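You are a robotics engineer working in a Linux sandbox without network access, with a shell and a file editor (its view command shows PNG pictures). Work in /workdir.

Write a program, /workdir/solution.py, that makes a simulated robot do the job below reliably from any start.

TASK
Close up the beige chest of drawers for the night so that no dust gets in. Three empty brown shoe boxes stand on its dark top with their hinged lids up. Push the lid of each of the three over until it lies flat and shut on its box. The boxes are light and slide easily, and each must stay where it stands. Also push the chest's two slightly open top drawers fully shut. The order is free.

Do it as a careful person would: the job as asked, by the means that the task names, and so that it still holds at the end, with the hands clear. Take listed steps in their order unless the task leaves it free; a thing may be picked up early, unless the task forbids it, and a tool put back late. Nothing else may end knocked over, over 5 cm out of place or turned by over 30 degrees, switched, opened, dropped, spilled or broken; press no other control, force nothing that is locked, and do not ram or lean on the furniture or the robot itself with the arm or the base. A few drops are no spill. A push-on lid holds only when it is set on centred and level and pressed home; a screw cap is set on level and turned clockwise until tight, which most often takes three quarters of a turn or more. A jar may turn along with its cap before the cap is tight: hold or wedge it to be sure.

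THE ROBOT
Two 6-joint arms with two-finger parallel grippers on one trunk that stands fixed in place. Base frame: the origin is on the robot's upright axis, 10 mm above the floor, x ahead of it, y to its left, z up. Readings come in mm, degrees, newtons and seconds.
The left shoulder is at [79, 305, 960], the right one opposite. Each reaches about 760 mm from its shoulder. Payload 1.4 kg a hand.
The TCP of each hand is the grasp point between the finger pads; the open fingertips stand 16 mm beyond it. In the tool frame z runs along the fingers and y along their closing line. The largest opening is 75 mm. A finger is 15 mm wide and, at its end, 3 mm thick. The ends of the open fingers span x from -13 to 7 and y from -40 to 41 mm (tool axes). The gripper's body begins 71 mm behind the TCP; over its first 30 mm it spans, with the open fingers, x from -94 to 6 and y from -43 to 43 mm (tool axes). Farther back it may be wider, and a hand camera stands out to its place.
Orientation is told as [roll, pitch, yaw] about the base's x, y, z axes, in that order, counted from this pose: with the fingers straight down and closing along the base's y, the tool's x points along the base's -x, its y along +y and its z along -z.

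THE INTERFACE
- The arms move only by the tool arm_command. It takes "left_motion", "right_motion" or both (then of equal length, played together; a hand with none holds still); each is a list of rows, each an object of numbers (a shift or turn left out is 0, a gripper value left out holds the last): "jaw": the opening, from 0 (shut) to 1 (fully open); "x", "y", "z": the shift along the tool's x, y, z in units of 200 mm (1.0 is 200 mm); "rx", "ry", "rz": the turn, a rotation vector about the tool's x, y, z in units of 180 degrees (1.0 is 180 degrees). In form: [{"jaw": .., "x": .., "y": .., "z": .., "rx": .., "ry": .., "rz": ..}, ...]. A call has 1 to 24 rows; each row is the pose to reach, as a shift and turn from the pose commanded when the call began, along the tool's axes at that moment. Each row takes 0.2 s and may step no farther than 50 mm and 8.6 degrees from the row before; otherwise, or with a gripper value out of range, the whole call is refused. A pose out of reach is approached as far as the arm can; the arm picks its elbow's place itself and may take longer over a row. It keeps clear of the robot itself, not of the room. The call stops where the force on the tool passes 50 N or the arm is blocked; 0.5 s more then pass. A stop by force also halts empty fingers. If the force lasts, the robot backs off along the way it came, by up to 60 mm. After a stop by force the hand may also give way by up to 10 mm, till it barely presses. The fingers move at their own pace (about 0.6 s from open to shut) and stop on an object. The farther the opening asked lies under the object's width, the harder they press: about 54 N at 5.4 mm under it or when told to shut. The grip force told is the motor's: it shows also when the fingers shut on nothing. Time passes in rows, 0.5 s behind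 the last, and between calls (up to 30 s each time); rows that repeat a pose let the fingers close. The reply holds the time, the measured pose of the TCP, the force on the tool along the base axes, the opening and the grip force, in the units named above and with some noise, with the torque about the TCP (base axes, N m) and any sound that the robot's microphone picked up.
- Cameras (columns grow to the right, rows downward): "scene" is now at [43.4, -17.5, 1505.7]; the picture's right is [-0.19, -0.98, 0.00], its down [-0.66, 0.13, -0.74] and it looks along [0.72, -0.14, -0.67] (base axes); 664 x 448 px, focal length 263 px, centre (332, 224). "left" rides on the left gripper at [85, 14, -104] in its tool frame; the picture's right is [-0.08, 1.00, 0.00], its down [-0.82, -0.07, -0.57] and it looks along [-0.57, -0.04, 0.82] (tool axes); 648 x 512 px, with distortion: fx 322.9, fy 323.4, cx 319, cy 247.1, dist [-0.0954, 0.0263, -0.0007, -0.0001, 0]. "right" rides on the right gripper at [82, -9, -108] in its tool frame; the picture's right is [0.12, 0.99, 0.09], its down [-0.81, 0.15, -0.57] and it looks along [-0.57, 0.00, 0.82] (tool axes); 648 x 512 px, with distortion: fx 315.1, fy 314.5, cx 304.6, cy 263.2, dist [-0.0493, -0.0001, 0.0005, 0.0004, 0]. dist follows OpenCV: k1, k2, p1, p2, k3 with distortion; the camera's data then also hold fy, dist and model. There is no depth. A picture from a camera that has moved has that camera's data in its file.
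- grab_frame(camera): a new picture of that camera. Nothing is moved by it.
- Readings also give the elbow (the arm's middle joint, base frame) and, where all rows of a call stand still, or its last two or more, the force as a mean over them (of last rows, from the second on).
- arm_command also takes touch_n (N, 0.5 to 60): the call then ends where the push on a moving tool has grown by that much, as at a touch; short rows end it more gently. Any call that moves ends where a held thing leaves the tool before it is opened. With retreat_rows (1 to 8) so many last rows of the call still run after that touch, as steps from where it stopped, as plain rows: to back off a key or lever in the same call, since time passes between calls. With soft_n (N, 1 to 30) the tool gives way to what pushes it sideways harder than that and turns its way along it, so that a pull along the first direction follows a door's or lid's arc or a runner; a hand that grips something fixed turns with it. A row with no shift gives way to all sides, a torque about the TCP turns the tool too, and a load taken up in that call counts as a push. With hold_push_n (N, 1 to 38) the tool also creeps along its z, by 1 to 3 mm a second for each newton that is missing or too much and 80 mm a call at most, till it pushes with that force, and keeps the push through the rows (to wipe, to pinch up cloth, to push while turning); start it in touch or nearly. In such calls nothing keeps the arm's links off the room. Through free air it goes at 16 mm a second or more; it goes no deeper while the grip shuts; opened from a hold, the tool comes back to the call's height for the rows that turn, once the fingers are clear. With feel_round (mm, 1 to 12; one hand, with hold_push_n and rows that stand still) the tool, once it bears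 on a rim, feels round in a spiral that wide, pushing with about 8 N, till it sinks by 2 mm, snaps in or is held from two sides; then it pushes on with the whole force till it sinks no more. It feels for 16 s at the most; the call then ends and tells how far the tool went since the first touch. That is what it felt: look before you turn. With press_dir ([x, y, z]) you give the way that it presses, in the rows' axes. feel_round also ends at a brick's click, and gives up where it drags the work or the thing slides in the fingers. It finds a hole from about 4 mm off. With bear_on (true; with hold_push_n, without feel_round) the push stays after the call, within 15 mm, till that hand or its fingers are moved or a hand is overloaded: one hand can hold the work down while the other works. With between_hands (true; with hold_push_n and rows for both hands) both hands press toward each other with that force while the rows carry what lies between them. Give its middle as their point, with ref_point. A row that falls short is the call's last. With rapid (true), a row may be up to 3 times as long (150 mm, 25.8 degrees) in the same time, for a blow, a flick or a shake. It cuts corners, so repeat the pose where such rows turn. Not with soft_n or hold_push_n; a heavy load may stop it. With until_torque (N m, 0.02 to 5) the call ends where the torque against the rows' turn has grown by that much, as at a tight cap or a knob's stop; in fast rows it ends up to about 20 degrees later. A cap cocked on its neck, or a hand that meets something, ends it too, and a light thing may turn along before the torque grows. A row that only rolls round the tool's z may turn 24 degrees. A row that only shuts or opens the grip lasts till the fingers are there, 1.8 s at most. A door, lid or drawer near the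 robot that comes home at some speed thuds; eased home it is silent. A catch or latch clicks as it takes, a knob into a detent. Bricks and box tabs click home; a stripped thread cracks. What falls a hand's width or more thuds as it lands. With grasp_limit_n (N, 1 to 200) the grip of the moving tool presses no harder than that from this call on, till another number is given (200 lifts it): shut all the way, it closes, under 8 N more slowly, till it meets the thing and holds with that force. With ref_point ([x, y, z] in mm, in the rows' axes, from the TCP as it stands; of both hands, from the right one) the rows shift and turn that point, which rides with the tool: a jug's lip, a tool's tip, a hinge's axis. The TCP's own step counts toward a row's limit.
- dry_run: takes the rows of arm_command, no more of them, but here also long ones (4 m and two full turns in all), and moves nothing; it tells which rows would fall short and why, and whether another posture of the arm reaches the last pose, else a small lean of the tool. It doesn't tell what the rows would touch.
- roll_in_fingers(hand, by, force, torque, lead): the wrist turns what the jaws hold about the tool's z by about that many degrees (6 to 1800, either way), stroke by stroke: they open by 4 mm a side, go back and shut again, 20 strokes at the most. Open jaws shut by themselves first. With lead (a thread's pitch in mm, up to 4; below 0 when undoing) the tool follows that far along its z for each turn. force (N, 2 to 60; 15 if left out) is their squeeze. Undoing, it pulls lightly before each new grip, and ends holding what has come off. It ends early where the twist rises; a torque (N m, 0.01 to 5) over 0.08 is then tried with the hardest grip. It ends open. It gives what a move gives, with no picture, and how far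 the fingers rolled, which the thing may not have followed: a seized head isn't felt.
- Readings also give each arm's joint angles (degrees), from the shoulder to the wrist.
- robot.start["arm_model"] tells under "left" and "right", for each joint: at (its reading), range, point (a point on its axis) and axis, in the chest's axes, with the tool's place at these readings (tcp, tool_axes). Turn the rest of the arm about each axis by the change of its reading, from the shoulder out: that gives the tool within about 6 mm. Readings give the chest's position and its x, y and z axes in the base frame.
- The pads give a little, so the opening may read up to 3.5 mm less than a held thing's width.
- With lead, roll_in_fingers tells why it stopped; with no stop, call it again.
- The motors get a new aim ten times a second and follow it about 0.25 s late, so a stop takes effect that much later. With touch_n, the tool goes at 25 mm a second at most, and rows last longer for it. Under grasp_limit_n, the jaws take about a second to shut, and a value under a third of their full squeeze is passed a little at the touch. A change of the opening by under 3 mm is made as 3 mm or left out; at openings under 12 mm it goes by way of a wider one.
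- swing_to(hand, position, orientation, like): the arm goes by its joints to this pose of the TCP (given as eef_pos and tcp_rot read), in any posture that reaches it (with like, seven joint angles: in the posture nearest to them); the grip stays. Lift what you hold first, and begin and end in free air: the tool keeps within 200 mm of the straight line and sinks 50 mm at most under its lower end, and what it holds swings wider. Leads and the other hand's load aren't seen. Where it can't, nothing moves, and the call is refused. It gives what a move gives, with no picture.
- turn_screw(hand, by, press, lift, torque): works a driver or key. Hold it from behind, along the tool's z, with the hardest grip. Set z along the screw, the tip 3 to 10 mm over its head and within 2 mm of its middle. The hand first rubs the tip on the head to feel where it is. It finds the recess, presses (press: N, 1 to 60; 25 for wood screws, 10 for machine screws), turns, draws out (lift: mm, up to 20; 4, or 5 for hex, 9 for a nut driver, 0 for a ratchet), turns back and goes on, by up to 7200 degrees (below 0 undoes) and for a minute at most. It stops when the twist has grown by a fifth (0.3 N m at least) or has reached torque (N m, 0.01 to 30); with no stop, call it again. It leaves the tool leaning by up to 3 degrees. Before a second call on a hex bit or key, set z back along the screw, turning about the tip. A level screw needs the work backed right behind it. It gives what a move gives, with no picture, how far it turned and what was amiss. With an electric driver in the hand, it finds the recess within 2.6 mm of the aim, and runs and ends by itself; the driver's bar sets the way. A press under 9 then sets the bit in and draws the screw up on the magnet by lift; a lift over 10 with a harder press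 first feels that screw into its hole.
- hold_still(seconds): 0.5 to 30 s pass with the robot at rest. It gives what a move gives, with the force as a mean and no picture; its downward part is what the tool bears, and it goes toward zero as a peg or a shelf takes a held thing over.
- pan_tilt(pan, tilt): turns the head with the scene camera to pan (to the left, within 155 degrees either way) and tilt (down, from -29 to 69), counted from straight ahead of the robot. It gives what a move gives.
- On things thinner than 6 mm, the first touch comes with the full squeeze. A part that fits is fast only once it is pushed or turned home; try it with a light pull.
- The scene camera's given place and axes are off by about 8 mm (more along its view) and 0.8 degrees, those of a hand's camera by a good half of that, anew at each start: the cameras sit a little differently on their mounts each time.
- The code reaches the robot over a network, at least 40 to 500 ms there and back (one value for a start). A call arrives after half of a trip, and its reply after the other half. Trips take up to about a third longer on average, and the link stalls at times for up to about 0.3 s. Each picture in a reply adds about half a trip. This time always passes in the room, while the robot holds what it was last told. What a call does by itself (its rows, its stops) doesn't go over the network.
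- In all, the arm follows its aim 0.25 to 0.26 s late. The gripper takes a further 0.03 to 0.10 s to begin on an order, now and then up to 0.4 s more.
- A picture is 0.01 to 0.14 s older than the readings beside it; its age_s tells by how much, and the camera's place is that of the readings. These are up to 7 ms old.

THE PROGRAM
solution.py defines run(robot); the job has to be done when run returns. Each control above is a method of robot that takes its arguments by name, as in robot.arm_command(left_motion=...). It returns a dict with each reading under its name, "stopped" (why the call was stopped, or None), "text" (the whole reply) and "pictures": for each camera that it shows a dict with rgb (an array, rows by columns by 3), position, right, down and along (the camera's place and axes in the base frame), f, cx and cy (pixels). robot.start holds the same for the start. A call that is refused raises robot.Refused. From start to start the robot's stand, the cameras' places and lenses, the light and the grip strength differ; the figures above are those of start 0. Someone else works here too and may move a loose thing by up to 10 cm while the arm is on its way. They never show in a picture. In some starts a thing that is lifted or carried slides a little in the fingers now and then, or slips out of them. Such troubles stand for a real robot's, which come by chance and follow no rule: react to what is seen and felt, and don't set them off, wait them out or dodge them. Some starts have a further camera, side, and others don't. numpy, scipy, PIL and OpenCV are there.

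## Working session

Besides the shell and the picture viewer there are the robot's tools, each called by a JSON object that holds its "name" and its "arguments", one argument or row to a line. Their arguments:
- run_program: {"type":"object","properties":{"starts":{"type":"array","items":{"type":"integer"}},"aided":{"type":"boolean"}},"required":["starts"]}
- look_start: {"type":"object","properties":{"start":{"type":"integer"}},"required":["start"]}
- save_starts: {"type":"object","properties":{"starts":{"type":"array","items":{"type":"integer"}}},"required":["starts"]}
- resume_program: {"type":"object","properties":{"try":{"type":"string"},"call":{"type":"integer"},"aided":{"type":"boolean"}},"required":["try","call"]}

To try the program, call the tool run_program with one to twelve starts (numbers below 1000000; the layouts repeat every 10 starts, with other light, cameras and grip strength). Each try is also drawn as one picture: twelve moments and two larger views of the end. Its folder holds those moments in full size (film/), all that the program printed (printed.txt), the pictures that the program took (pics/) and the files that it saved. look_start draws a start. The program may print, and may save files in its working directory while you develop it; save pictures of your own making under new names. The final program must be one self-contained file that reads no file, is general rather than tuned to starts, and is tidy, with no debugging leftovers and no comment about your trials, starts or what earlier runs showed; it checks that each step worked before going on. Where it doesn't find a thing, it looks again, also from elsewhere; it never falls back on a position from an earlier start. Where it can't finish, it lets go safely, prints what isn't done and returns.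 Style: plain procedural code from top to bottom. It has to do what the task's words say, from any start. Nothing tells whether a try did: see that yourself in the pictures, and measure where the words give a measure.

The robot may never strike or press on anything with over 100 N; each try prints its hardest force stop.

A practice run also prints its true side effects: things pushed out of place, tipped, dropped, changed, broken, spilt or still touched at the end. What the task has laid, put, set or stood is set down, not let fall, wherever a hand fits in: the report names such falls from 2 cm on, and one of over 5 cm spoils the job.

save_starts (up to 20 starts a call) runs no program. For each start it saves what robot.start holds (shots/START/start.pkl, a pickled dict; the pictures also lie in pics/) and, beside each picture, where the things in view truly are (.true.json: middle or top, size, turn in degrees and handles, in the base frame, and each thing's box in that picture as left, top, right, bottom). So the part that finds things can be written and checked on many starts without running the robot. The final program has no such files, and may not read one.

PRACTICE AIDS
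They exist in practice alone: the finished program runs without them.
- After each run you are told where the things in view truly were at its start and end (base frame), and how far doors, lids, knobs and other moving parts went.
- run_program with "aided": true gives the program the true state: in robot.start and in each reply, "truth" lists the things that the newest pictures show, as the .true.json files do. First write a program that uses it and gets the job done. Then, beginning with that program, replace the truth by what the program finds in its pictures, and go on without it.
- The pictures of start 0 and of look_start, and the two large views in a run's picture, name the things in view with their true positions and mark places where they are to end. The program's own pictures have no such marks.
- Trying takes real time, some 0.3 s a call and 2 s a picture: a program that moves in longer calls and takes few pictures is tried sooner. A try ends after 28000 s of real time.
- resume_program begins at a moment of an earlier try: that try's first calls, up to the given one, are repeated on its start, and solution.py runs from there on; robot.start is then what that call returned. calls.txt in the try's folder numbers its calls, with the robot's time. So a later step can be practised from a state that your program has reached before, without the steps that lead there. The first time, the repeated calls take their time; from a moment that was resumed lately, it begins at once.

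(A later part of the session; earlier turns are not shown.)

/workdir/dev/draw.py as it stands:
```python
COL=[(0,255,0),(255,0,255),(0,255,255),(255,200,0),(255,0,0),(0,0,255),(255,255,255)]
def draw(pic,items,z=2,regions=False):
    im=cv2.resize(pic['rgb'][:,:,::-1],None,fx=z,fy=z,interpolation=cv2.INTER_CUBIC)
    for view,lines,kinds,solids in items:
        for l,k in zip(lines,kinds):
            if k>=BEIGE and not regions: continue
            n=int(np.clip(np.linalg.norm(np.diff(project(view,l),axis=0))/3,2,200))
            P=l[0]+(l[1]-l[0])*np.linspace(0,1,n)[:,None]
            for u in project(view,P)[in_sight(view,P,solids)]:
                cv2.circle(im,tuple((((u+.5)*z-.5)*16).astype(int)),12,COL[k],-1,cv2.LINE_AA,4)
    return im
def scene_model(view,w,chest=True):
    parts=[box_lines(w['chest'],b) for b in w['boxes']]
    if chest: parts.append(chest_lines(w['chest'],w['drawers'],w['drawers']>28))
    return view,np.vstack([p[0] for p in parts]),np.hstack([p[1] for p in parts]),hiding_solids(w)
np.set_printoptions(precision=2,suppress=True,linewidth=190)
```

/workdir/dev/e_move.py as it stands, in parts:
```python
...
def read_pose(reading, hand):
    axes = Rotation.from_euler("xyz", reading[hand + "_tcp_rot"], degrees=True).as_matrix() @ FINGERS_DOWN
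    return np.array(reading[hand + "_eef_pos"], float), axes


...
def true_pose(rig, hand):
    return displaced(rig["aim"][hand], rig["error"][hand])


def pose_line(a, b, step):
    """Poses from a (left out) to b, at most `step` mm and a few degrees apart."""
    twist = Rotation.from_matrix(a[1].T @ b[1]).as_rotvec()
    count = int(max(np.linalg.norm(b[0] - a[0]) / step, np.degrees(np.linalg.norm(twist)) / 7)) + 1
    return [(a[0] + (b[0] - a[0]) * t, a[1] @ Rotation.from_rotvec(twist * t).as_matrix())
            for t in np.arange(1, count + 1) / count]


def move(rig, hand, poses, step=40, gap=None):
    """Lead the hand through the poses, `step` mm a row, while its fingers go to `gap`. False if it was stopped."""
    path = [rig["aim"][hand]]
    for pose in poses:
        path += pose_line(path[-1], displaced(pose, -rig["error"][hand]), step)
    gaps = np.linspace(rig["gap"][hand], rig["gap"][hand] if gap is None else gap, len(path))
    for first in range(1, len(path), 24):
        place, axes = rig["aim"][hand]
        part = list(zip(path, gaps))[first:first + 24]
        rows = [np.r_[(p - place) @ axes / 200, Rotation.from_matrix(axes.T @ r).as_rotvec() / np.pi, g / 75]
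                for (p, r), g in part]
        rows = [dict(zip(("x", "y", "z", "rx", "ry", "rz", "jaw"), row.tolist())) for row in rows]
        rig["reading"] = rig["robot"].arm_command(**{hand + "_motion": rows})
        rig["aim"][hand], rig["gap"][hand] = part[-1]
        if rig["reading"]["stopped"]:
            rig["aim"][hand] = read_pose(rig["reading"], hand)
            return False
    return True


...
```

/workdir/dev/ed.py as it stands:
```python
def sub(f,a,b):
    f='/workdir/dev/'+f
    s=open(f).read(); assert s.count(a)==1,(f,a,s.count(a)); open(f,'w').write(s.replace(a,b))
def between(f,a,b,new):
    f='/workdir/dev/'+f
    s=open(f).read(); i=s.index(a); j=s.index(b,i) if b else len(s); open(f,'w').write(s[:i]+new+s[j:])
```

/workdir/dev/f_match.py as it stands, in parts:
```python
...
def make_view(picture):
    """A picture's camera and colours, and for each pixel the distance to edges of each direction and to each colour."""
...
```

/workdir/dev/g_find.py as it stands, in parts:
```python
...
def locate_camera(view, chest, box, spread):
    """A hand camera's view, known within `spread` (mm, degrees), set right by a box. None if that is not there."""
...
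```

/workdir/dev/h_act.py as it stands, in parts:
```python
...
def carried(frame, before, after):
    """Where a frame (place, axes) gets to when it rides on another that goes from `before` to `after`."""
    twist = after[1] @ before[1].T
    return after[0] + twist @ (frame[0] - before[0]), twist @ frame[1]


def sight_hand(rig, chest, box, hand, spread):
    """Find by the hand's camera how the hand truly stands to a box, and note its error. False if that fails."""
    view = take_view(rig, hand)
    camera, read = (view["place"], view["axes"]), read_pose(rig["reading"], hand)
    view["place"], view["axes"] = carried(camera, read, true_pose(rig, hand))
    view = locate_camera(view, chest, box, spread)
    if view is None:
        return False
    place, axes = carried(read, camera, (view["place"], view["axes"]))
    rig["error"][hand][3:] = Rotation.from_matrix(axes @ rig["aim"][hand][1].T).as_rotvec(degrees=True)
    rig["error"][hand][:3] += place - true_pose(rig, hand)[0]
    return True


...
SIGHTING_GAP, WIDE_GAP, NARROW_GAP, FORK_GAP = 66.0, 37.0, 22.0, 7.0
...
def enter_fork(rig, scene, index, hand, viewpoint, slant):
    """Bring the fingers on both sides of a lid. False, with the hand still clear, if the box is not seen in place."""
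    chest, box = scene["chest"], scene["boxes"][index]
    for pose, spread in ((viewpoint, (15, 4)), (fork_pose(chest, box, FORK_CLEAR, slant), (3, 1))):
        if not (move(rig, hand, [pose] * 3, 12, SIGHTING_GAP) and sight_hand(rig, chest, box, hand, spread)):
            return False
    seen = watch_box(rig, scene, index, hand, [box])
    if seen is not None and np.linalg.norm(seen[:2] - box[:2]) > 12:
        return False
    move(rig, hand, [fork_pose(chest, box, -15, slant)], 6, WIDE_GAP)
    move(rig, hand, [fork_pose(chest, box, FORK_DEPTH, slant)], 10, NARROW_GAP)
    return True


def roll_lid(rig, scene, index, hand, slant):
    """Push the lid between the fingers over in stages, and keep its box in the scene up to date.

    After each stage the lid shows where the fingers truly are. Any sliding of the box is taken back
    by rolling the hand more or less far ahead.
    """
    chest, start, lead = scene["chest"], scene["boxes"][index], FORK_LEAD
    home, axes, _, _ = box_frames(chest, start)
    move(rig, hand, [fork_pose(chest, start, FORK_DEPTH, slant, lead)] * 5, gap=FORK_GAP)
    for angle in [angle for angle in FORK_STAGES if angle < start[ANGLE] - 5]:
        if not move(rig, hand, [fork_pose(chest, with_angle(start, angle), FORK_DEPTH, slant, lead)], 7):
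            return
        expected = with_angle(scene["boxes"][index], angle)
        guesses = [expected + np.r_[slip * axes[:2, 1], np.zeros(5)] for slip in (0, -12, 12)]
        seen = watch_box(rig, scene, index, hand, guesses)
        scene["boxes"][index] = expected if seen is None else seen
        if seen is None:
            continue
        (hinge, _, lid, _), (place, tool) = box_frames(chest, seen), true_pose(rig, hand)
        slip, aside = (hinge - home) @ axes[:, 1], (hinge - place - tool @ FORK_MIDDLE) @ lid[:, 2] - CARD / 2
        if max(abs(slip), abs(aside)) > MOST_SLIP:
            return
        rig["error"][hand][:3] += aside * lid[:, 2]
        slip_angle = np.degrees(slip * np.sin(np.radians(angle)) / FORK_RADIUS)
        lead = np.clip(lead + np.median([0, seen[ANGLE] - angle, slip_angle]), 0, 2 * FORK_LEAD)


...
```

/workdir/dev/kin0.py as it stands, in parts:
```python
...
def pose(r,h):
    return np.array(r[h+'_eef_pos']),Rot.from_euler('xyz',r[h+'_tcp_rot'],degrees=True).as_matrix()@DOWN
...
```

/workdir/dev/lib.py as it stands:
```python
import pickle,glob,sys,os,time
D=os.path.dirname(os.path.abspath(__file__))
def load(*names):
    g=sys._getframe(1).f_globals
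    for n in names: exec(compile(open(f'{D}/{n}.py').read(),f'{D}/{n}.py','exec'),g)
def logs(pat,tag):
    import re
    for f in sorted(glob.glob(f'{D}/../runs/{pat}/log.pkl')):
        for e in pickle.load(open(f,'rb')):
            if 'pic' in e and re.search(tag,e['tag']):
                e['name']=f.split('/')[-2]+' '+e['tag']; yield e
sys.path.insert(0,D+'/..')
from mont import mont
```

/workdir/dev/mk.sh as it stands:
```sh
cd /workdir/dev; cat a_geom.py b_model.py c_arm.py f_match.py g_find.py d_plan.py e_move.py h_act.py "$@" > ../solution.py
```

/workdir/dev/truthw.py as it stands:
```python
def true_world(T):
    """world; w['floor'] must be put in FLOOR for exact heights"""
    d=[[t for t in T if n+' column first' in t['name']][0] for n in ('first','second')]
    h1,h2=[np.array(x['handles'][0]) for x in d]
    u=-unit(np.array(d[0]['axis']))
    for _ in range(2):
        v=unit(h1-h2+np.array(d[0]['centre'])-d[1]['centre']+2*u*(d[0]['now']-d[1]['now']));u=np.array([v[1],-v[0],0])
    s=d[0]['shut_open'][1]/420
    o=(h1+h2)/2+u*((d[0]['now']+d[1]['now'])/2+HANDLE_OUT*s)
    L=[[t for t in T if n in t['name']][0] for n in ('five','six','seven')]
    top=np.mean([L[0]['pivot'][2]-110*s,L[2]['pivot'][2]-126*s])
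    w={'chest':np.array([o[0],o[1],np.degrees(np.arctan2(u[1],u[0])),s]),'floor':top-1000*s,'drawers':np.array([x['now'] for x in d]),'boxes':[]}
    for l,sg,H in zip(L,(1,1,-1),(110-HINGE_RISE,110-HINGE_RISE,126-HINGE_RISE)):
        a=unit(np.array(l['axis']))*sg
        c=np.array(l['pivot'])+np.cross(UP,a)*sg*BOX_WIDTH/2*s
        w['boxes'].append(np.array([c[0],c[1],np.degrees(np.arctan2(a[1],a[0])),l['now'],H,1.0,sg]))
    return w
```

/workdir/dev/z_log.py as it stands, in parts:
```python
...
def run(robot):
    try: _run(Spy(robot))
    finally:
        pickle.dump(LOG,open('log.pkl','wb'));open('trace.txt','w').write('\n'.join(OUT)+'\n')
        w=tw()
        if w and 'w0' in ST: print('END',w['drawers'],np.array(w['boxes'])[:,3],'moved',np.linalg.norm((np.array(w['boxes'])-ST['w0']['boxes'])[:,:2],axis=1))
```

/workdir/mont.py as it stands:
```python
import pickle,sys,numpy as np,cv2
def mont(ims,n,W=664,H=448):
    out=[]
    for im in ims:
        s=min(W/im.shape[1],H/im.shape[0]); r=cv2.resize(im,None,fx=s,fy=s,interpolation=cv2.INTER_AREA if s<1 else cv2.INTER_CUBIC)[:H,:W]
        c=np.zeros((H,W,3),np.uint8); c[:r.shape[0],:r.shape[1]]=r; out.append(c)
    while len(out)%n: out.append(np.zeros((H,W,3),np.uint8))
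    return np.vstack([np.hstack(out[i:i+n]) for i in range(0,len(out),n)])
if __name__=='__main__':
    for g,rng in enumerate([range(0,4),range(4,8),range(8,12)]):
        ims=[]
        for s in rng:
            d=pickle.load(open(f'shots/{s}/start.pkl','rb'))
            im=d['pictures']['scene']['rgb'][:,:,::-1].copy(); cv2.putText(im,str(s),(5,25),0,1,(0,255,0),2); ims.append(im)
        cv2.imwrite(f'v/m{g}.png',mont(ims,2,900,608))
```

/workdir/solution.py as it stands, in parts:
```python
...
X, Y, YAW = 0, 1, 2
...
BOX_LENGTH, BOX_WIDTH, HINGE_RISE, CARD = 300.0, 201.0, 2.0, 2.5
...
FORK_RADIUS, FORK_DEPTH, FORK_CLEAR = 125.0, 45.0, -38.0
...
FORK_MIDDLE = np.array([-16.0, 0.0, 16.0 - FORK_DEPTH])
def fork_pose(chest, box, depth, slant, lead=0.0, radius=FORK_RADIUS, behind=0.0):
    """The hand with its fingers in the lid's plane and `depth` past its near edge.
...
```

```bash
cd /workdir/dev; python - <<'E'
from ed import *
between('e_move.py','    gaps = np.linspace','        if rig["reading"]["stopped"]','''    if gap is not None:
        rig["gap"][hand] = gap
    for first in range(1, len(path), 24):
        (place, axes), part = rig["aim"][hand], path[first:first + 24]
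        steps = [np.r_[(p - place) @ axes / 200, Rotation.from_matrix(axes.T @ r).as_rotvec() / np.pi] for p, r in part]
        rows = [dict(zip(("x", "y", "z", "rx", "ry", "rz"), row.tolist()), jaw=rig["gap"][hand] / 75) for row in steps]
        rig["reading"] = rig["robot"].arm_command(**{hand + "_motion": rows})
        rig["aim"][hand] = part[-1]
''')
sub('h_act.py','fork_pose(chest, box, -15, slant)], 6, WIDE_GAP','fork_pose(chest, box, FORK_DEPTH / 2, slant)], 7, WIDE_GAP')
sub('h_act.py','fork_pose(chest, box, FORK_DEPTH, slant)], 10, NARROW_GAP','fork_pose(chest, box, FORK_DEPTH, slant)], 7, NARROW_GAP')
sub('h_act.py','''[fork_pose(chest, start, FORK_DEPTH, slant, lead)] * 5, gap=FORK_GAP)''','''[fork_pose(chest, start, FORK_DEPTH, slant, ahead) for ahead in (0, 0, 0, 0, lead)], gap=FORK_GAP)''')
sub('h_act.py','''        rig["error"][hand][:3] += aside * lid[:, 2]
        slip_angle = np.degrees(slip * np.sin(np.radians(angle)) / FORK_RADIUS)
''','''        steepness = np.sin(np.radians(angle))
        tool = Rotation.from_rotvec((seen[YAW] - start[YAW]) * steepness / 2 * lid[:, 1], degrees=True).as_matrix() @ tool
        note_true_pose(rig, hand, (middle + aside * lid[:, 2] - tool @ FORK_MIDDLE, tool))
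        slip_angle = np.degrees(slip * steepness / FORK_RADIUS)
''')
sub('h_act.py','''        slip, aside = (hinge - home) @ axes[:, 1], (hinge - place - tool @ FORK_MIDDLE) @ lid[:, 2] - CARD / 2
''','''        middle = place + tool @ FORK_MIDDLE
        slip, aside = (hinge - home) @ axes[:, 1], (hinge - middle) @ lid[:, 2] - CARD / 2
''')
sub('h_act.py','''    place, axes = carried(read, camera, (view["place"], view["axes"]))
    rig["error"][hand][3:] = Rotation.from_matrix(axes @ rig["aim"][hand][1].T).as_rotvec(degrees=True)
    rig["error"][hand][:3] += place - true_pose(rig, hand)[0]
''','''    note_true_pose(rig, hand, carried(read, camera, (view["place"], view["axes"])))
''')
sub('e_move.py','''def pose_line''','''def note_true_pose(rig, hand, pose):
    rig["error"][hand][3:] = Rotation.from_matrix(pose[1] @ rig["aim"][hand][1].T).as_rotvec(degrees=True)
    rig["error"][hand][:3] += pose[0] - true_pose(rig, hand)[0]


def pose_line''')
sub('z_log.py',"[:,:2],axis=1))","[:,:2],axis=1),'yaw',(np.array(w['boxes'])-ST['w0']['boxes'])[:,2])")
E
sh mk.sh truthw.py z_log.py; python -c "import ast;ast.parse(open('../solution.py').read())"
```

```text
(no output)
```

{"name": "run_program", "arguments": {
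  "starts": [0,3,4,7,8,9],
  "aided": true
}}

```text
start 0: the program ran to its end; ended at 293 s after 138 calls; force stops 0; side effects: none; picture: runs/013_start0/film.png
truly, at the start (base frame, mm): size thirty-five praia box lid middle [591.0, 78.0, 1219.0], turned to 85.2 degrees (shut 0.0, open 165.0); size thirty-seven praia box lid middle [546.0, -271.0, 1235.0], turned to 93.0 degrees (shut 0.0, open 165.0); size thirty-six praia box lid middle [575.0, -218.0, 1219.0], turned to 90.1 degrees (shut 0.0, open 165.0); insole chest second column first drawer middle [547.0, -360.0, 820.0], slid to 60.0 (shut 0.0, open 420.0); insole chest first column first drawer middle [605.0, 125.0, 820.0], slid to 60.0 (shut 0.0, open 420.0); soda crystals tub middle [447.0, -615.0, 1053.0], turned -8.0 degrees; lid middle [447.0, -615.0, 1114.0], turned -8.0 degrees; shoe box middle [541.0, -374.0, 1052.0], turned -3.0 degrees; insole middle [512.0, -476.0, 765.0], turned 176.0 degrees; shoe box middle [614.0, 161.0, 1044.0], turned 165.0 degrees; insole middle [526.0, -357.0, 765.0], turned 174.0 degrees; insole middle [598.0, 246.0, 765.0], turned 174.0 degrees
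truly, at the end (base frame, mm): size thirty-five praia box lid middle [622.0, 180.0, 1096.0], turned to -0.0 degrees (shut 0.0, open 165.0); size thirty-seven praia box lid middle [541.0, -389.0, 1112.0], turned to -0.0 degrees (shut 0.0, open 165.0); size thirty-six praia box lid middle [564.0, -114.0, 1096.0], turned to -0.0 degrees (shut 0.0, open 165.0); insole chest second column first drawer middle [607.0, -367.0, 820.0], slid to -0.0 (shut 0.0, open 420.0); insole chest first column first drawer middle [665.0, 118.0, 820.0], slid to -0.0 (shut 0.0, open 420.0); soda crystals tub middle [447.0, -615.0, 1053.0], turned -8.0 degrees; lid middle [447.0, -615.0, 1114.0], turned -8.0 degrees
truly, parts that move: size thirty-five praia box lid turns from 0 (shut) to 165 (open) degrees: 85.2 at the start, -0 to 85.2 on the way, -0 at the end; size thirty-seven praia box lid turns from 0 (shut) to 165 (open) degrees: 93 at the start, -0 to 93 on the way, -0 at the end; size thirty-six praia box lid turns from 0 (shut) to 165 (open) degrees: 90.1 at the start, -0 to 90.1 on the way, -0 at the end; insole chest second column first drawer slides from 0 (shut) to 420 (open) mm: 60 at the start, -0 to 60 on the way, -0 at the end; insole chest first column first drawer slides from 0 (shut) to 420 (open) mm: 60 at the start, -0 to 60 on the way, -0 at the end; insole chest first column second drawer slides from 0 (shut) to 420 (open) mm: 0 at the start, 0 to 0 on the way, 0 at the end; insole chest third column first drawer slides from 0 (shut) to 420 (open) mm: 0 at the start, 0 to 0 on the way, 0 at the end; insole chest second column second drawer slides from 0 (shut) to 420 (open) mm: 0 at the start, 0 to 0 on the way, 0 at the end
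END [-0. -0.] [-0. -0. -0.] moved [ 3.3 17.2  4.1] yaw [-0.7 -3.4  0.6]

start 3: the program ran to its end; ended at 363 s after 159 calls; force stops 0; side effects: none; picture: runs/013_start3/film.png
truly, at the start (base frame, mm): size thirty-five praia box lid middle [538.0, 368.0, 1185.0], turned to 108.0 degrees (shut 0.0, open 165.0); size thirty-seven praia box lid middle [541.0, 65.0, 1205.0], turned to 93.0 degrees (shut 0.0, open 165.0); size thirty-six praia box lid middle [534.0, 136.0, 1190.0], turned to 89.9 degrees (shut 0.0, open 165.0); insole chest second column first drawer middle [520.0, -5.0, 804.0], slid to 58.0 (shut 0.0, open 406.0); insole chest first column first drawer middle [548.0, 466.0, 804.0], slid to 58.0 (shut 0.0, open 406.0); shoe box middle [544.0, 498.0, 1021.0], turned 177.0 degrees; insole chest third column first drawer middle [550.0, -479.0, 804.0], slid to 0.0 (shut 0.0, open 406.0)
truly, at the end (base frame, mm): size thirty-five praia box lid middle [534.0, 516.0, 1071.0], turned to -0.0 degrees (shut 0.0, open 165.0); size thirty-seven praia box lid middle [528.0, -47.0, 1087.0], turned to -0.0 degrees (shut 0.0, open 165.0); size thirty-six praia box lid middle [532.0, 235.0, 1071.0], turned to -0.0 degrees (shut 0.0, open 165.0); insole chest second column first drawer middle [578.0, -9.0, 804.0], slid to -0.0 (shut 0.0, open 406.0); insole chest first column first drawer middle [606.0, 462.0, 804.0], slid to -0.0 (shut 0.0, open 406.0)
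truly, parts that move: size thirty-five praia box lid turns from 0 (shut) to 165 (open) degrees: 108 at the start, -0 to 108 on the way, -0 at the end; size thirty-seven praia box lid turns from 0 (shut) to 165 (open) degrees: 93 at the start, -0 to 93 on the way, -0 at the end; size thirty-six praia box lid turns from 0 (shut) to 165 (open) degrees: 89.9 at the start, -0 to 89.9 on the way, -0 at the end; insole chest second column first drawer slides from 0 (shut) to 406 (open) mm: 58 at the start, -0 to 58 on the way, -0 at the end; insole chest first column first drawer slides from 0 (shut) to 406 (open) mm: 58 at the start, -0 to 58 on the way, -0 at the end; insole chest third column first drawer slides from 0 (shut) to 406 (open) mm: 0 at the start, 0 to 0 on the way, 0 at the end; insole chest first column second drawer slides from 0 (shut) to 406 (open) mm: 0 at the start, 0 to 0 on the way, 0 at the end; insole chest second column second drawer slides from 0 (shut) to 406 (open) mm: 0 at the start, 0 to 0 on the way, 0 at the end
END [-0. -0.] [-0. -0. -0.] moved [11.  13.2  6.1] yaw [ 0.6 -1.1  1.7]

start 4: the program ran to its end; ended at 326 s after 141 calls; force stops 0; side effects: none; picture: runs/013_start4/film.png
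truly, at the start (base frame, mm): size thirty-five praia box lid middle [649.0, 381.0, 1177.0], turned to 90.7 degrees (shut 0.0, open 165.0); size thirty-seven praia box lid middle [622.0, 41.0, 1193.0], turned to 93.0 degrees (shut 0.0, open 165.0); size thirty-six praia box lid middle [636.0, 121.0, 1177.0], turned to 89.3 degrees (shut 0.0, open 165.0); insole chest second column first drawer middle [604.0, -28.0, 794.0], slid to 57.6 (shut 0.0, open 403.0); insole chest first column first drawer middle [650.0, 438.0, 794.0], slid to 57.6 (shut 0.0, open 403.0); insole middle [572.0, -141.0, 741.0], turned 177.0 degrees; insole middle [618.0, 325.0, 741.0], turned 173.0 degrees; shoe box middle [632.0, 213.0, 1009.0], turned -178.0 degrees; insole chest third column first drawer middle [616.0, -500.0, 794.0], slid to 0.0 (shut 0.0, open 403.0); insole middle [629.0, 440.0, 741.0], turned 173.0 degrees; insole middle [595.0, 88.0, 741.0], turned 175.0 degrees; kitchen roll middle [637.0, -393.0, 1068.0], turned -72.0 degrees; shoe box middle [602.0, -56.0, 1017.0], turned -12.0 degrees; shoe box middle [655.0, 475.0, 1009.0], turned 176.0 degrees; insole middle [583.0, -26.0, 741.0], turned 175.0 degrees
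truly, at the end (base frame, mm): size thirty-five praia box lid middle [656.0, 482.0, 1059.0], turned to -0.0 degrees (shut 0.0, open 165.0); size thirty-seven praia box lid middle [599.0, -77.0, 1075.0], turned to -0.0 degrees (shut 0.0, open 165.0); size thirty-six praia box lid middle [632.0, 232.0, 1059.0], turned to -0.0 degrees (shut 0.0, open 165.0); insole chest second column first drawer middle [661.0, -34.0, 794.0], slid to -0.0 (shut 0.0, open 403.0); insole chest first column first drawer middle [707.0, 433.0, 794.0], slid to -0.0 (shut 0.0, open 403.0); shoe last middle [-315.0, 481.0, 1021.0], turned -96.0 degrees; shoe last middle [-315.0, 483.0, 1112.0], turned 84.0 degrees
truly, parts that move: size thirty-five praia box lid turns from 0 (shut) to 165 (open) degrees: 90.7 at the start, -0 to 90.8 on the way, -0 at the end; size thirty-seven praia box lid turns from 0 (shut) to 165 (open) degrees: 93 at the start, -0 to 93 on the way, -0 at the end; size thirty-six praia box lid turns from 0 (shut) to 165 (open) degrees: 89.3 at the start, -0 to 89.3 on the way, -0 at the end; insole chest second column first drawer slides from 0 (shut) to 403 (open) mm: 57.6 at the start, -0 to 57.6 on the way, -0 at the end; insole chest first column first drawer slides from 0 (shut) to 403 (open) mm: 57.6 at the start, -0 to 57.6 on the way, -0 at the end; insole chest third column first drawer slides from 0 (shut) to 403 (open) mm: 0 at the start, 0 to 0 on the way, 0 at the end; insole chest first column second drawer slides from 0 (shut) to 403 (open) mm: 0 at the start, 0 to 0 on the way, 0 at the end; insole chest second column second drawer slides from 0 (shut) to 403 (open) mm: 0 at the start, 0 to 0 on the way, 0 at the end
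END [-0. -0.] [-0. -0. -0.] moved [11.2  1.   4.1] yaw [-1.7  0.   0. ]

start 7: the program ran to its end; ended at 313 s after 135 calls; force stops 0; side effects: none; picture: runs/013_start7/film.png
truly, at the start (base frame, mm): size thirty-five praia box lid middle [594.0, -130.0, 1263.0], turned to 91.8 degrees (shut 0.0, open 165.0); size thirty-seven praia box lid middle [583.0, -514.0, 1277.0], turned to 80.1 degrees (shut 0.0, open 165.0); size thirty-six praia box lid middle [600.0, -424.0, 1263.0], turned to 91.1 degrees (shut 0.0, open 165.0); insole chest second column first drawer middle [579.0, -568.0, 854.0], slid to 61.5 (shut 0.0, open 431.0); insole chest first column first drawer middle [593.0, -68.0, 854.0], slid to 61.5 (shut 0.0, open 431.0); shoe box middle [576.0, -592.0, 1091.0], turned -5.0 degrees; shoe box middle [594.0, -323.0, 1083.0], turned -176.0 degrees; insole middle [560.0, -445.0, 797.0], turned 179.0 degrees; insole middle [557.0, -568.0, 797.0], turned 179.0 degrees; insole middle [574.0, 55.0, 797.0], turned 180.0 degrees; shoe box middle [601.0, -27.0, 1083.0], turned 176.0 degrees
truly, at the end (base frame, mm): size thirty-five praia box lid middle [602.0, -6.0, 1137.0], turned to -0.0 degrees (shut 0.0, open 165.0); size thirty-seven praia box lid middle [573.0, -611.0, 1153.0], turned to -0.0 degrees (shut 0.0, open 165.0); size thirty-six praia box lid middle [586.0, -310.0, 1137.0], turned to -0.0 degrees (shut 0.0, open 165.0); insole chest second column first drawer middle [641.0, -570.0, 854.0], slid to -0.0 (shut 0.0, open 431.0); insole chest first column first drawer middle [654.0, -70.0, 854.0], slid to -0.0 (shut 0.0, open 431.0)
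truly, parts that move: size thirty-five praia box lid turns from 0 (shut) to 165 (open) degrees: 91.8 at the start, -0 to 91.8 on the way, -0 at the end; size thirty-seven praia box lid turns from 0 (shut) to 165 (open) degrees: 80.1 at the start, -0 to 80.1 on the way, -0 at the end; size thirty-six praia box lid turns from 0 (shut) to 165 (open) degrees: 91.1 at the start, -0 to 91.1 on the way, -0 at the end; insole chest second column first drawer slides from 0 (shut) to 431 (open) mm: 61.5 at the start, -0 to 61.5 on the way, -0 at the end; insole chest first column first drawer slides from 0 (shut) to 431 (open) mm: 61.5 at the start, -0 to 61.5 on the way, -0 at the end; insole chest first column second drawer slides from 0 (shut) to 431 (open) mm: 0 at the start, 0 to 0 on the way, 0 at the end; insole chest second column second drawer slides from 0 (shut) to 431 (open) mm: 0 at the start, 0 to 0 on the way, 0 at the end
END [-0. -0.] [-0. -0. -0.] moved [1.9 8.1 2. ] yaw [-0.6  2.3  0. ]

start 8: the program ran to its end; ended at 350 s after 140 calls; force stops 0; side effects: none; picture: runs/013_start8/film.png
truly, at the start (base frame, mm): size thirty-five praia box lid middle [659.0, 182.0, 1172.0], turned to 86.0 degrees (shut 0.0, open 165.0); size thirty-seven praia box lid middle [648.0, -153.0, 1186.0], turned to 100.1 degrees (shut 0.0, open 165.0); size thirty-six praia box lid middle [646.0, -102.0, 1172.0], turned to 96.0 degrees (shut 0.0, open 165.0); insole chest second column first drawer middle [652.0, -240.0, 794.0], slid to 56.8 (shut 0.0, open 398.0); insole chest first column first drawer middle [659.0, 222.0, 794.0], slid to 56.8 (shut 0.0, open 398.0); insole middle [630.0, -353.0, 742.0], turned -178.0 degrees; insole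 middle [632.0, -240.0, 742.0], turned -180.0 degrees; shoe box middle [649.0, -265.0, 1014.0], turned 1.0 degrees; insole middle [641.0, 336.0, 742.0], turned -180.0 degrees; shoe box middle [662.0, 266.0, 1006.0], turned 178.0 degrees; insole middle [639.0, 223.0, 742.0], turned 178.0 degrees; insole middle [634.0, -126.0, 742.0], turned -180.0 degrees; insole middle [637.0, 109.0, 742.0], turned 178.0 degrees; water bottle middle [669.0, -498.0, 1056.0], turned -118.0 degrees
truly, at the end (base frame, mm): size thirty-five praia box lid middle [664.0, 283.0, 1056.0], turned to -0.0 degrees (shut 0.0, open 165.0); size thirty-seven praia box lid middle [646.0, -271.0, 1071.0], turned to -0.0 degrees (shut 0.0, open 165.0); size thirty-six praia box lid middle [659.0, 11.0, 1056.0], turned to -0.0 degrees (shut 0.0, open 165.0); insole chest second column first drawer middle [709.0, -241.0, 794.0], slid to -0.0 (shut 0.0, open 398.0); insole chest first column first drawer middle [716.0, 222.0, 794.0], slid to -0.0 (shut 0.0, open 398.0)
truly, parts that move: size thirty-five praia box lid turns from 0 (shut) to 165 (open) degrees: 86 at the start, -0 to 86 on the way, -0 at the end; size thirty-seven praia box lid turns from 0 (shut) to 165 (open) degrees: 100.1 at the start, -0 to 100.1 on the way, -0 at the end; size thirty-six praia box lid turns from 0 (shut) to 165 (open) degrees: 96 at the start, -0 to 96 on the way, -0 at the end; insole chest second column first drawer slides from 0 (shut) to 398 (open) mm: 56.8 at the start, -0 to 56.8 on the way, -0 at the end; insole chest first column first drawer slides from 0 (shut) to 398 (open) mm: 56.8 at the start, -0 to 56.8 on the way, -0 at the end; insole chest first column second drawer slides from 0 (shut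) to 398 (open) mm: 0 at the start, 0 to 0 on the way, 0 at the end; insole chest second column second drawer slides from 0 (shut) to 398 (open) mm: 0 at the start, 0 to 0 on the way, 0 at the end
END [-0. -0.] [-0. -0. -0.] moved [ 1.9  8.8 12.4] yaw [-1.1 -2.9  0. ]

start 9: the program ran to its end; ended at 366 s after 143 calls; force stops 0; side effects: none; picture: runs/013_start9/film.png
truly, at the start (base frame, mm): size thirty-five praia box lid middle [574.0, 206.0, 1171.0], turned to 89.9 degrees (shut 0.0, open 165.0); size thirty-seven praia box lid middle [572.0, -143.0, 1186.0], turned to 93.0 degrees (shut 0.0, open 165.0); size thirty-six praia box lid middle [584.0, -89.0, 1169.0], turned to 101.8 degrees (shut 0.0, open 165.0); insole chest second column first drawer middle [579.0, -206.0, 789.0], slid to 57.4 (shut 0.0, open 402.0); insole chest first column first drawer middle [575.0, 260.0, 789.0], slid to 57.4 (shut 0.0, open 402.0); insole middle [559.0, -322.0, 736.0], turned -177.0 degrees; shoe box middle [578.0, -241.0, 1011.0], turned 4.0 degrees; insole middle [558.0, -207.0, 736.0], turned -179.0 degrees; shoe box middle [573.0, 299.0, 1003.0], turned -180.0 degrees; insole middle [557.0, -92.0, 736.0], turned -178.0 degrees; insole middle [553.0, 375.0, 736.0], turned -178.0 degrees
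truly, at the end (base frame, mm): size thirty-five praia box lid middle [574.0, 318.0, 1053.0], turned to -0.0 degrees (shut 0.0, open 165.0); size thirty-seven praia box lid middle [581.0, -240.0, 1068.0], turned to -0.0 degrees (shut 0.0, open 165.0); size thirty-six praia box lid middle [583.0, 48.0, 1053.0], turned to -0.0 degrees (shut 0.0, open 165.0); insole chest second column first drawer middle [636.0, -206.0, 789.0], slid to -0.0 (shut 0.0, open 402.0); insole chest first column first drawer middle [632.0, 261.0, 789.0], slid to -0.0 (shut 0.0, open 402.0)
truly, parts that move: size thirty-five praia box lid turns from 0 (shut) to 165 (open) degrees: 89.9 at the start, -0 to 89.9 on the way, -0 at the end; size thirty-seven praia box lid turns from 0 (shut) to 165 (open) degrees: 93 at the start, -0 to 94.2 on the way, -0 at the end; size thirty-six praia box lid turns from 0 (shut) to 165 (open) degrees: 101.8 at the start, -0 to 101.8 on the way, -0 at the end; insole chest second column first drawer slides from 0 (shut) to 402 (open) mm: 57.4 at the start, -0 to 57.4 on the way, -0 at the end; insole chest first column first drawer slides from 0 (shut) to 402 (open) mm: 57.4 at the start, -0 to 57.4 on the way, -0 at the end; insole chest first column second drawer slides from 0 (shut) to 402 (open) mm: 0 at the start, 0 to 0 on the way, 0 at the end; insole chest second column second drawer slides from 0 (shut) to 402 (open) mm: 0 at the start, 0 to 0 on the way, 0 at the end; insole chest third column first drawer slides from 0 (shut) to 402 (open) mm: 0 at the start, 0 to 0 on the way, 0 at the end
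END [-0. -0.] [-0. -0. -0.] moved [ 1.   3.  19.2] yaw [-0.6 -1.1  1.1]
```

```bash
cd /workdir; python dev/brief.py 013_start3 013_start9; grep -c None runs/013*/trace.txt; grep -h "watch None\|sight False" runs/013*/trace.txt | cut -c1-80
```

```text
## 013_start3
tip_lid 0 0 t 82 near [0. 0.] yaw 0.0 lid 108.0
 sight True [161. 91.1] err [13.2 6. 5.1 0.1 -0.3 1.] 
 sight True [92. 93.2] err [7. -3.5 2.1 -0.2 -3.4 2.5] 
  m [0. 0.] yaw 0.0 lid 108.0 gap 7.7
  w aside 0.1 [-0.3 -5.3] yaw -2.3 lid 97.4
  w aside -1.3 [-9. 10.9] yaw -2.9 lid 81.1
  w aside -11.7 [-10.8 -7.9] yaw 1.7 lid 51.8
  w aside 4.2 [-12. -2.] yaw 0.6 lid 42.1
  w aside 3.0 [-10.9 -3.] yaw 0.6 lid 26.4
= tip_lid 0 left near [-10.9 -3.] yaw 0.6 lid 26.4
= press_lid 0 left near [-10. -1.9] yaw 0.6 lid -0.0
tip_lid 1 0 t 153 near [0. 0.] yaw 0.0 lid 89.9
 sight True [126. 91.1] err [-19.8 9.3 -28.6 0.3 -5.5 0.6] 
 sight False [-9. 72.] err [-19.8 9.3 -28.6 0.3 -5.5 0.6] 
= tip_lid 1 left near [0. 0.] yaw 0.0 lid 89.9
tip_lid 1 1 t 180 near [0. 0.] yaw 0.0 lid 89.9
 sight True [74. 83.5] err [9.6 8.4 -46.7 -0.2 -6.1 0.5] 
 sight False [-17. 73.5] err [9.6 8.4 -46.7 -0.2 -6.1 0.5] 
= tip_lid 1 left near [0. 0.] yaw 0.0 lid 89.9
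tip_lid 1 2 t 206 near [0. 0.] yaw 0.0 lid 89.9
 sight True [197. 94.8] err [-2.5 0.2 5.1 0.1 -0.1 1.8] 
 sight True [89. 99.5] err [-5.7 6. 7.7 -0.2 0.3 0.5] 
  m [0. 0.] yaw 0.0 lid 89.9 gap 7.7
  w aside 2.9 [-2. 4.9] yaw -1.1 lid 80.7
  w aside -1.4 [-4. -10.1] yaw -1.1 lid 52.6
  w aside 0.6 [-4. -10.1] yaw -1.1 lid 36.9
  w aside 3.0 [-5. -10.1] yaw -1.1 lid 23.6
= tip_lid 1 left near [-5. -10.1] yaw -1.1 lid 23.6
= press_lid 1 left near [-4. -10.1] yaw -1.1 lid -0.0
tip_lid 2 0 t 283 near [0. 0.] yaw 0.0 lid 93.0
 sight True [139. 90.5] err [-2.6 4. 0.4 -0.2 -0.6 0.7] 
 sight True [107. 98.7] err [-8.7 7.5 3.7 -1.4 -0.1 0.9] 
  m [-0.8 1.1] yaw 0.0 lid 92.8 gap 6.3
  w aside -2.7 [0.2 2.4] yaw 0.6 lid 78.3
  w aside -0.4 [-1. 3.] yaw 1.1 lid 58.9
  w aside -0.8 [-0.3 0.9] yaw 1.1 lid 39.4
  w aside 1.2 [1.4 -1.4] yaw 1.1 lid 25.2
= tip_lid 2 left near [1.3 -2.4] yaw 1.1 lid 25.1
= press_lid 2 left near [1.4 0.1] yaw 1.7 lid -0.0
## 013_start9
tip_lid 0 0 t 84 near [0. 0.] yaw 0.0 lid 89.9
 sight True [214. 97.] err [3.2 6.7 -4.7 -2.2 -2.9 0.3] 
 sight True [139. 96.2] err [-4.3 8. -6.2 -2.3 -3. 0.2] 
  m [-0. -1.] yaw 0.0 lid 89.9 gap 7.9
  w aside 5.4 [-1. 2.4] yaw -0.6 lid 80.7
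  w aside 1.0 [-1. 2.4] yaw -0.6 lid 58.5
  w aside 2.6 [-1. 2.4] yaw -0.6 lid 41.2
  w aside 1.0 [-1. 2.4] yaw -0.6 lid 25.4
= tip_lid 0 left near [-1. 2.4] yaw -0.6 lid 25.4
= press_lid 0 left near [-1. 2.4] yaw -0.6 lid -0.0
tip_lid 1 0 t 165 near [0. 0.] yaw 0.0 lid 101.8
 sight False [18. 74.7] err [0. 0. 0. 0. 0. 0.] 
= tip_lid 1 right near [0. 0.] yaw 0.0 lid 101.8
tip_lid 1 1 t 190 near [0. 0.] yaw 0.0 lid 101.8
 sight True [178. 92.8] err [0.9 1.3 -3.1 -3.2 -1. 0.4] 
 sight True [77. 95.7] err [-4.7 5. 4.3 -3.4 -0.8 0.7] 
  m [0. 0.] yaw 0.0 lid 101.8 gap 6.6
  w aside 1.9 [-0.9 4.9] yaw -1.1 lid 80.5
  w aside -1.6 [-1.9 5.9] yaw -1.1 lid 58.4
  w aside -2.6 [-1.9 5.9] yaw -1.1 lid 39.3
  w aside 0.2 [-1.9 5.9] yaw -1.1 lid 25.1
= tip_lid 1 left near [-1.9 5.9] yaw -1.1 lid 25.1
= press_lid 1 left near [-1.9 5.9] yaw -1.1 lid -0.0
tip_lid 2 0 t 281 near [0. 0.] yaw 0.0 lid 93.0
 sight True [157. 93.1] err [20.8 -1.1 -19.3 -1.3 2.8 -0.] 
 sight True [79. 97.8] err [17.7 -0.3 -20.3 -1.7 2.1 0.9] 
  w None [34. 73.7] [0. 0.] yaw 0.0 lid 93.0
  m [0.1 -2.4] yaw -0.6 lid 94.2 gap 7.3
  w aside 10.3 [0.4 -18.6] yaw 0.6 lid 74.2
  w aside -0.7 [0.4 -16.2] yaw 1.1 lid 50.6
  w aside -0.8 [0.4 -16.2] yaw 1.1 lid 34.7
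  w aside 3.2 [0.4 -16.2] yaw 1.1 lid 23.1
= tip_lid 2 right near [0.4 -16.2] yaw 1.1 lid 23.1
= press_lid 2 right near [0.4 -16.2] yaw 1.1 lid -0.0
runs/013_start0/trace.txt:4
runs/013_start3/trace.txt:5
runs/013_start4/trace.txt:5
runs/013_start7/trace.txt:5
runs/013_start8/trace.txt:5
runs/013_start9/trace.txt:6
  watch None [47.  79.8] | true near [0. 0.] yaw 0.0 lid 93.0
  sight False [-9. 72.] err [-19.8   9.3 -28.6   0.3  -5.5   0.6] moved [0. 0. 0
  sight False [-17.   73.5] err [  9.6   8.4 -46.7  -0.2  -6.1   0.5] moved [0. 
  sight False [18.  74.7] err [0. 0. 0. 0. 0. 0.] moved [0. 0. 0.]
  watch None [34.  73.7] | true near [0. 0.] yaw 0.0 lid 93.0
```

```bash
cd /workdir; cat > dev/t_sight.py <<'E'
from lib import *
load('a_geom','b_model','c_arm','f_match','g_find','d_plan','e_move','h_act','draw')
ims=[]
E=list(logs('01[2-9]_*','sight'))+list(logs('02*','sight'))
pick=[int(a) for a in sys.argv[1:]] or range(len(E))
_ev=evidence
def evidence(*a):
    global LAST;LAST=(a,_ev(*a));return LAST[1]
for k in pick:
    e=E[k];chest,box,hand,spread=e['args'];view=make_view(e['pic'])
    camera,read=(view['place'],view['axes']),read_pose(e['reading'],hand)
    rig={'error':copy.deepcopy(e['error']),'aim':e['aim']}
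    view['place'],view['axes']=carried(camera,read,true_pose(rig,hand))
    r=locate_camera(view,chest,box,spread);v=LAST[0][0]
    note_true_pose(rig,hand,carried(read,camera,(v['place'],v['axes'])))
    print(k,e['name'],e['job'][1],hand[0],spread,np.array(LAST[1]),rig['error'][hand].round(1))
    im=draw(e['pic'],[LAST[0]],z=1,regions=True)[::-1,::-1].copy();cv2.putText(im,str(k),(5,500),0,1,(0,255,0),2);ims.append(im)
cv2.imwrite('v/a.png',mont(ims,3,648,512))
E
python dev/t_sight.py
```

```text
0 012_start0 sight 0 l (15, 4) [133.     0.89] [-9.6 -4.7  5.2  1.3 -0.7 -2.5]Traceback (most recent call last):
  File "/workdir/dev/t_sight.py", line 17, in <module>
    im=draw(e['pic'],[LAST[0]],z=1,regions=True)[::-1,::-1].copy();cv2.putText(im,str(k),(5,500),0,1,(0,255,0),2);ims.append(im)
       ~~~~^^^^^^^^^^^^^^^^^^^^^^^^^^^^^^^^^^^^^
  File "/workdir/dev/draw.py", line 10, in draw
    cv2.circle(im,tuple((((u+.5)*z-.5)*16).astype(int)),12,COL[k],-1,cv2.LINE_AA,4)
                                                           ~~~^^^
IndexError: list index out of range
```

```bash
cd /workdir; sed -i 's/(255,255,255)\]/(255,255,255),(0,255,255),(255,0,0)]/' dev/draw.py; sed -i 's/np.array(LAST\[1\])/LAST[1][0],round(LAST[1][1],2)/; s/e\[.name.\],/e["name"][:-6],/; s/hand\[0\],spread,/hand[0],spread[0],/' dev/t_sight.py; python dev/t_sight.py
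```

```text
0 012_start0 0 l 15 133 0.89 [-9.6 -4.7  5.2  1.3 -0.7 -2.5]
1 012_start0 0 l 3 73 0.9 [-11.   -4.1  11.1   1.7  -1.   -2.2]
2 012_start0 1 r 15 202 0.86 [ 8.5 -8.2  6.5 -2.   4.  -2.1]
3 012_start0 1 r 3 167 0.94 [10.2 -8.   7.9 -0.4  4.2 -2.1]
4 012_start0 2 r 15 210 0.94 [11.2 -9.6 -2.2 -1.1  3.1 -1.9]
5 012_start0 2 r 3 112 0.94 [ 8.7 -9.4  1.1 -0.9  3.8 -2.1]
6 012_start11 0 l 15 211 0.97 [-6.7  5.7  8.4 -4.5 -1.   2.5]
7 012_start11 0 l 3 74 0.94 [-13.5   2.8  14.6  -4.1  -1.    0.8]
8 012_start11 1 l 15 138 0.9 [-17.4  -1.  -10.5  -5.3  -3.7   1.6]
9 012_start11 1 l 3 71 0.94 [-18.6  -1.8  -3.7  -5.6  -2.5   0.7]
10 012_start11 2 l 15 182 0.92 [-7.4 -8.5  7.  -5.2 -0.8  2.4]
11 012_start11 2 l 3 94 0.93 [-7.5 -6.4 12.4 -6.9 -0.2 -0.2]
12 012_start2 0 l 15 192 0.92 [ 5.4 14.7 -7.7 -0.2  1.7 -0.3]
13 012_start2 0 l 3 120 0.93 [ 6.5 16.3 -3.8  0.6  2.2  0.4]
14 012_start2 1 l 15 228 0.96 [10.4 10.6 -9.6  4.7  1.9 -1.1]
15 012_start2 1 l 3 85 0.99 [ 8.8  7.4 -5.5  4.9  1.9  0.3]
16 012_start2 2 l 15 239 0.92 [14.  11.1 -8.6  4.3  1.8 -1. ]
17 012_start2 2 l 3 114 0.98 [ 8.2  7.8 -6.7  3.1  1.4  0.1]
18 013_start0 0 l 15 110 0.87 [-7.  -3.3  4.6  1.2 -0.6 -2.3]
19 013_start0 0 l 3 67 0.89 [-11.6  -4.1   9.6   1.7  -1.3  -2.4]
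20 013_start0 1 r 15 168 0.83 [ 8.3 -9.   1.8 -2.   4.2 -1.6]
21 013_start0 1 r 3 155 0.93 [ 9.3 -7.5  5.5 -0.8  4.5 -1.7]
22 013_start0 2 r 15 191 0.93 [ 9.9 -7.1 -2.2 -1.5  3.5 -1.8]
23 013_start0 2 r 3 103 0.92 [  7.2 -10.1   0.8  -1.1   3.9  -1.6]
24 013_start3 0 l 15 161 0.91 [13.2  6.   5.1  0.1 -0.3  1. ]
25 013_start3 0 l 3 92 0.93 [ 7.  -3.5  2.1 -0.2 -3.4  2.5]
26 013_start3 1 l 15 126 0.91 [-19.8   9.3 -28.6   0.3  -5.5   0.6]
27 013_start3 1 l 3 -9 0.72 [-16.2   8.4 -29.3   0.5  -4.5  -1. ]
28 013_start3 1 l 15 74 0.83 [  9.6   8.4 -46.7  -0.2  -6.1   0.5]
29 013_start3 1 l 3 -17 0.74 [ 14.2  -1.3 -47.4   0.9  -4.7   1.8]
30 013_start3 1 l 15 197 0.95 [-2.5  0.2  5.1  0.1 -0.1  1.8]
31 013_start3 1 l 3 89 0.99 [-5.7  6.   7.7 -0.2  0.3  0.5]
32 013_start3 2 l 15 139 0.9 [-2.6  4.   0.4 -0.2 -0.6  0.7]
33 013_start3 2 l 3 107 0.99 [-8.7  7.5  3.7 -1.4 -0.1  0.9]
34 013_start4 0 l 15 175 0.95 [ 2.7 -3.6  5.5 -1.3 -1.7 -0.4]
35 013_start4 0 l 3 101 0.99 [-5.6 -3.7 10.9 -0.1 -2.2 -1.1]
36 013_start4 1 l 15 113 0.92 [-17.6 -10.9 -15.5  -1.4  -6.5   0.5]
37 013_start4 1 l 3 117 0.94 [-14.1 -11.9 -12.7  -1.1  -3.7  -1.4]
38 013_start4 2 l 15 176 0.89 [  1.5 -10.6   3.   -1.8  -0.9  -0.7]
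39 013_start4 2 l 3 122 0.99 [-9.7 -4.2  6.4 -3.1 -2.1 -1.1]
40 013_start7 0 r 15 71 0.82 [14.5 -8.2 -6.2  1.   0.1 -0.3]
41 013_start7 0 r 3 70 0.93 [12.3 -7.3 -0.1  0.9  0.3  0.5]
42 013_start7 1 r 15 152 0.91 [  6.5 -12.8 -27.5   4.5  -1.3  -1.4]
43 013_start7 1 r 3 38 0.87 [  1.8 -11.6 -25.8   3.4  -2.9   0.3]
44 013_start7 2 r 15 182 0.95 [15.9 -9.7 -7.6  4.4  0.4 -2.8]
45 013_start7 2 r 3 42 0.87 [ 14.9 -16.5  -6.4   4.2  -0.4   0.6]
46 013_start8 0 l 15 187 0.97 [-3.9  9.1 -8.6 -0.1 -4.4 -1.4]
47 013_start8 0 l 3 131 0.97 [-13.   11.7  -5.8   0.   -5.   -0.9]
48 013_start8 1 l 15 190 0.94 [-6.1 -1.4 -5.2 -2.1 -2.8 -0.8]
49 013_start8 1 l 3 119 0.97 [ -7.9  -1.7 -10.   -0.7  -2.6  -0.8]
50 013_start8 2 r 15 110 0.9 [  2.   10.8 -17.6  -3.7   4.5  -0.6]
51 013_start8 2 r 3 91 1.0 [ 11.6  13.4 -15.4  -3.1   3.1  -0.9]
52 013_start9 0 l 15 214 0.97 [ 3.2  6.7 -4.7 -2.2 -2.9  0.3]
53 013_start9 0 l 3 139 0.96 [-4.3  8.  -6.2 -2.3 -3.   0.2]
54 013_start9 1 r 15 18 0.75 [-20.   -9.2  -8.3  -2.3   5.5   1. ]
55 013_start9 1 l 15 178 0.93 [ 0.9  1.3 -3.1 -3.2 -1.   0.4]
56 013_start9 1 l 3 77 0.96 [-4.7  5.   4.3 -3.4 -0.8  0.7]
57 013_start9 2 r 15 157 0.93 [ 20.8  -1.1 -19.3  -1.3   2.8  -0. ]
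58 013_start9 2 r 3 79 0.98 [ 17.7  -0.3 -20.3  -1.7   2.1   0.9]
```

```bash
cd /workdir; python dev/t_sight.py 26 28 30 36 40 54 >/dev/null
```

```text
(no output)
```

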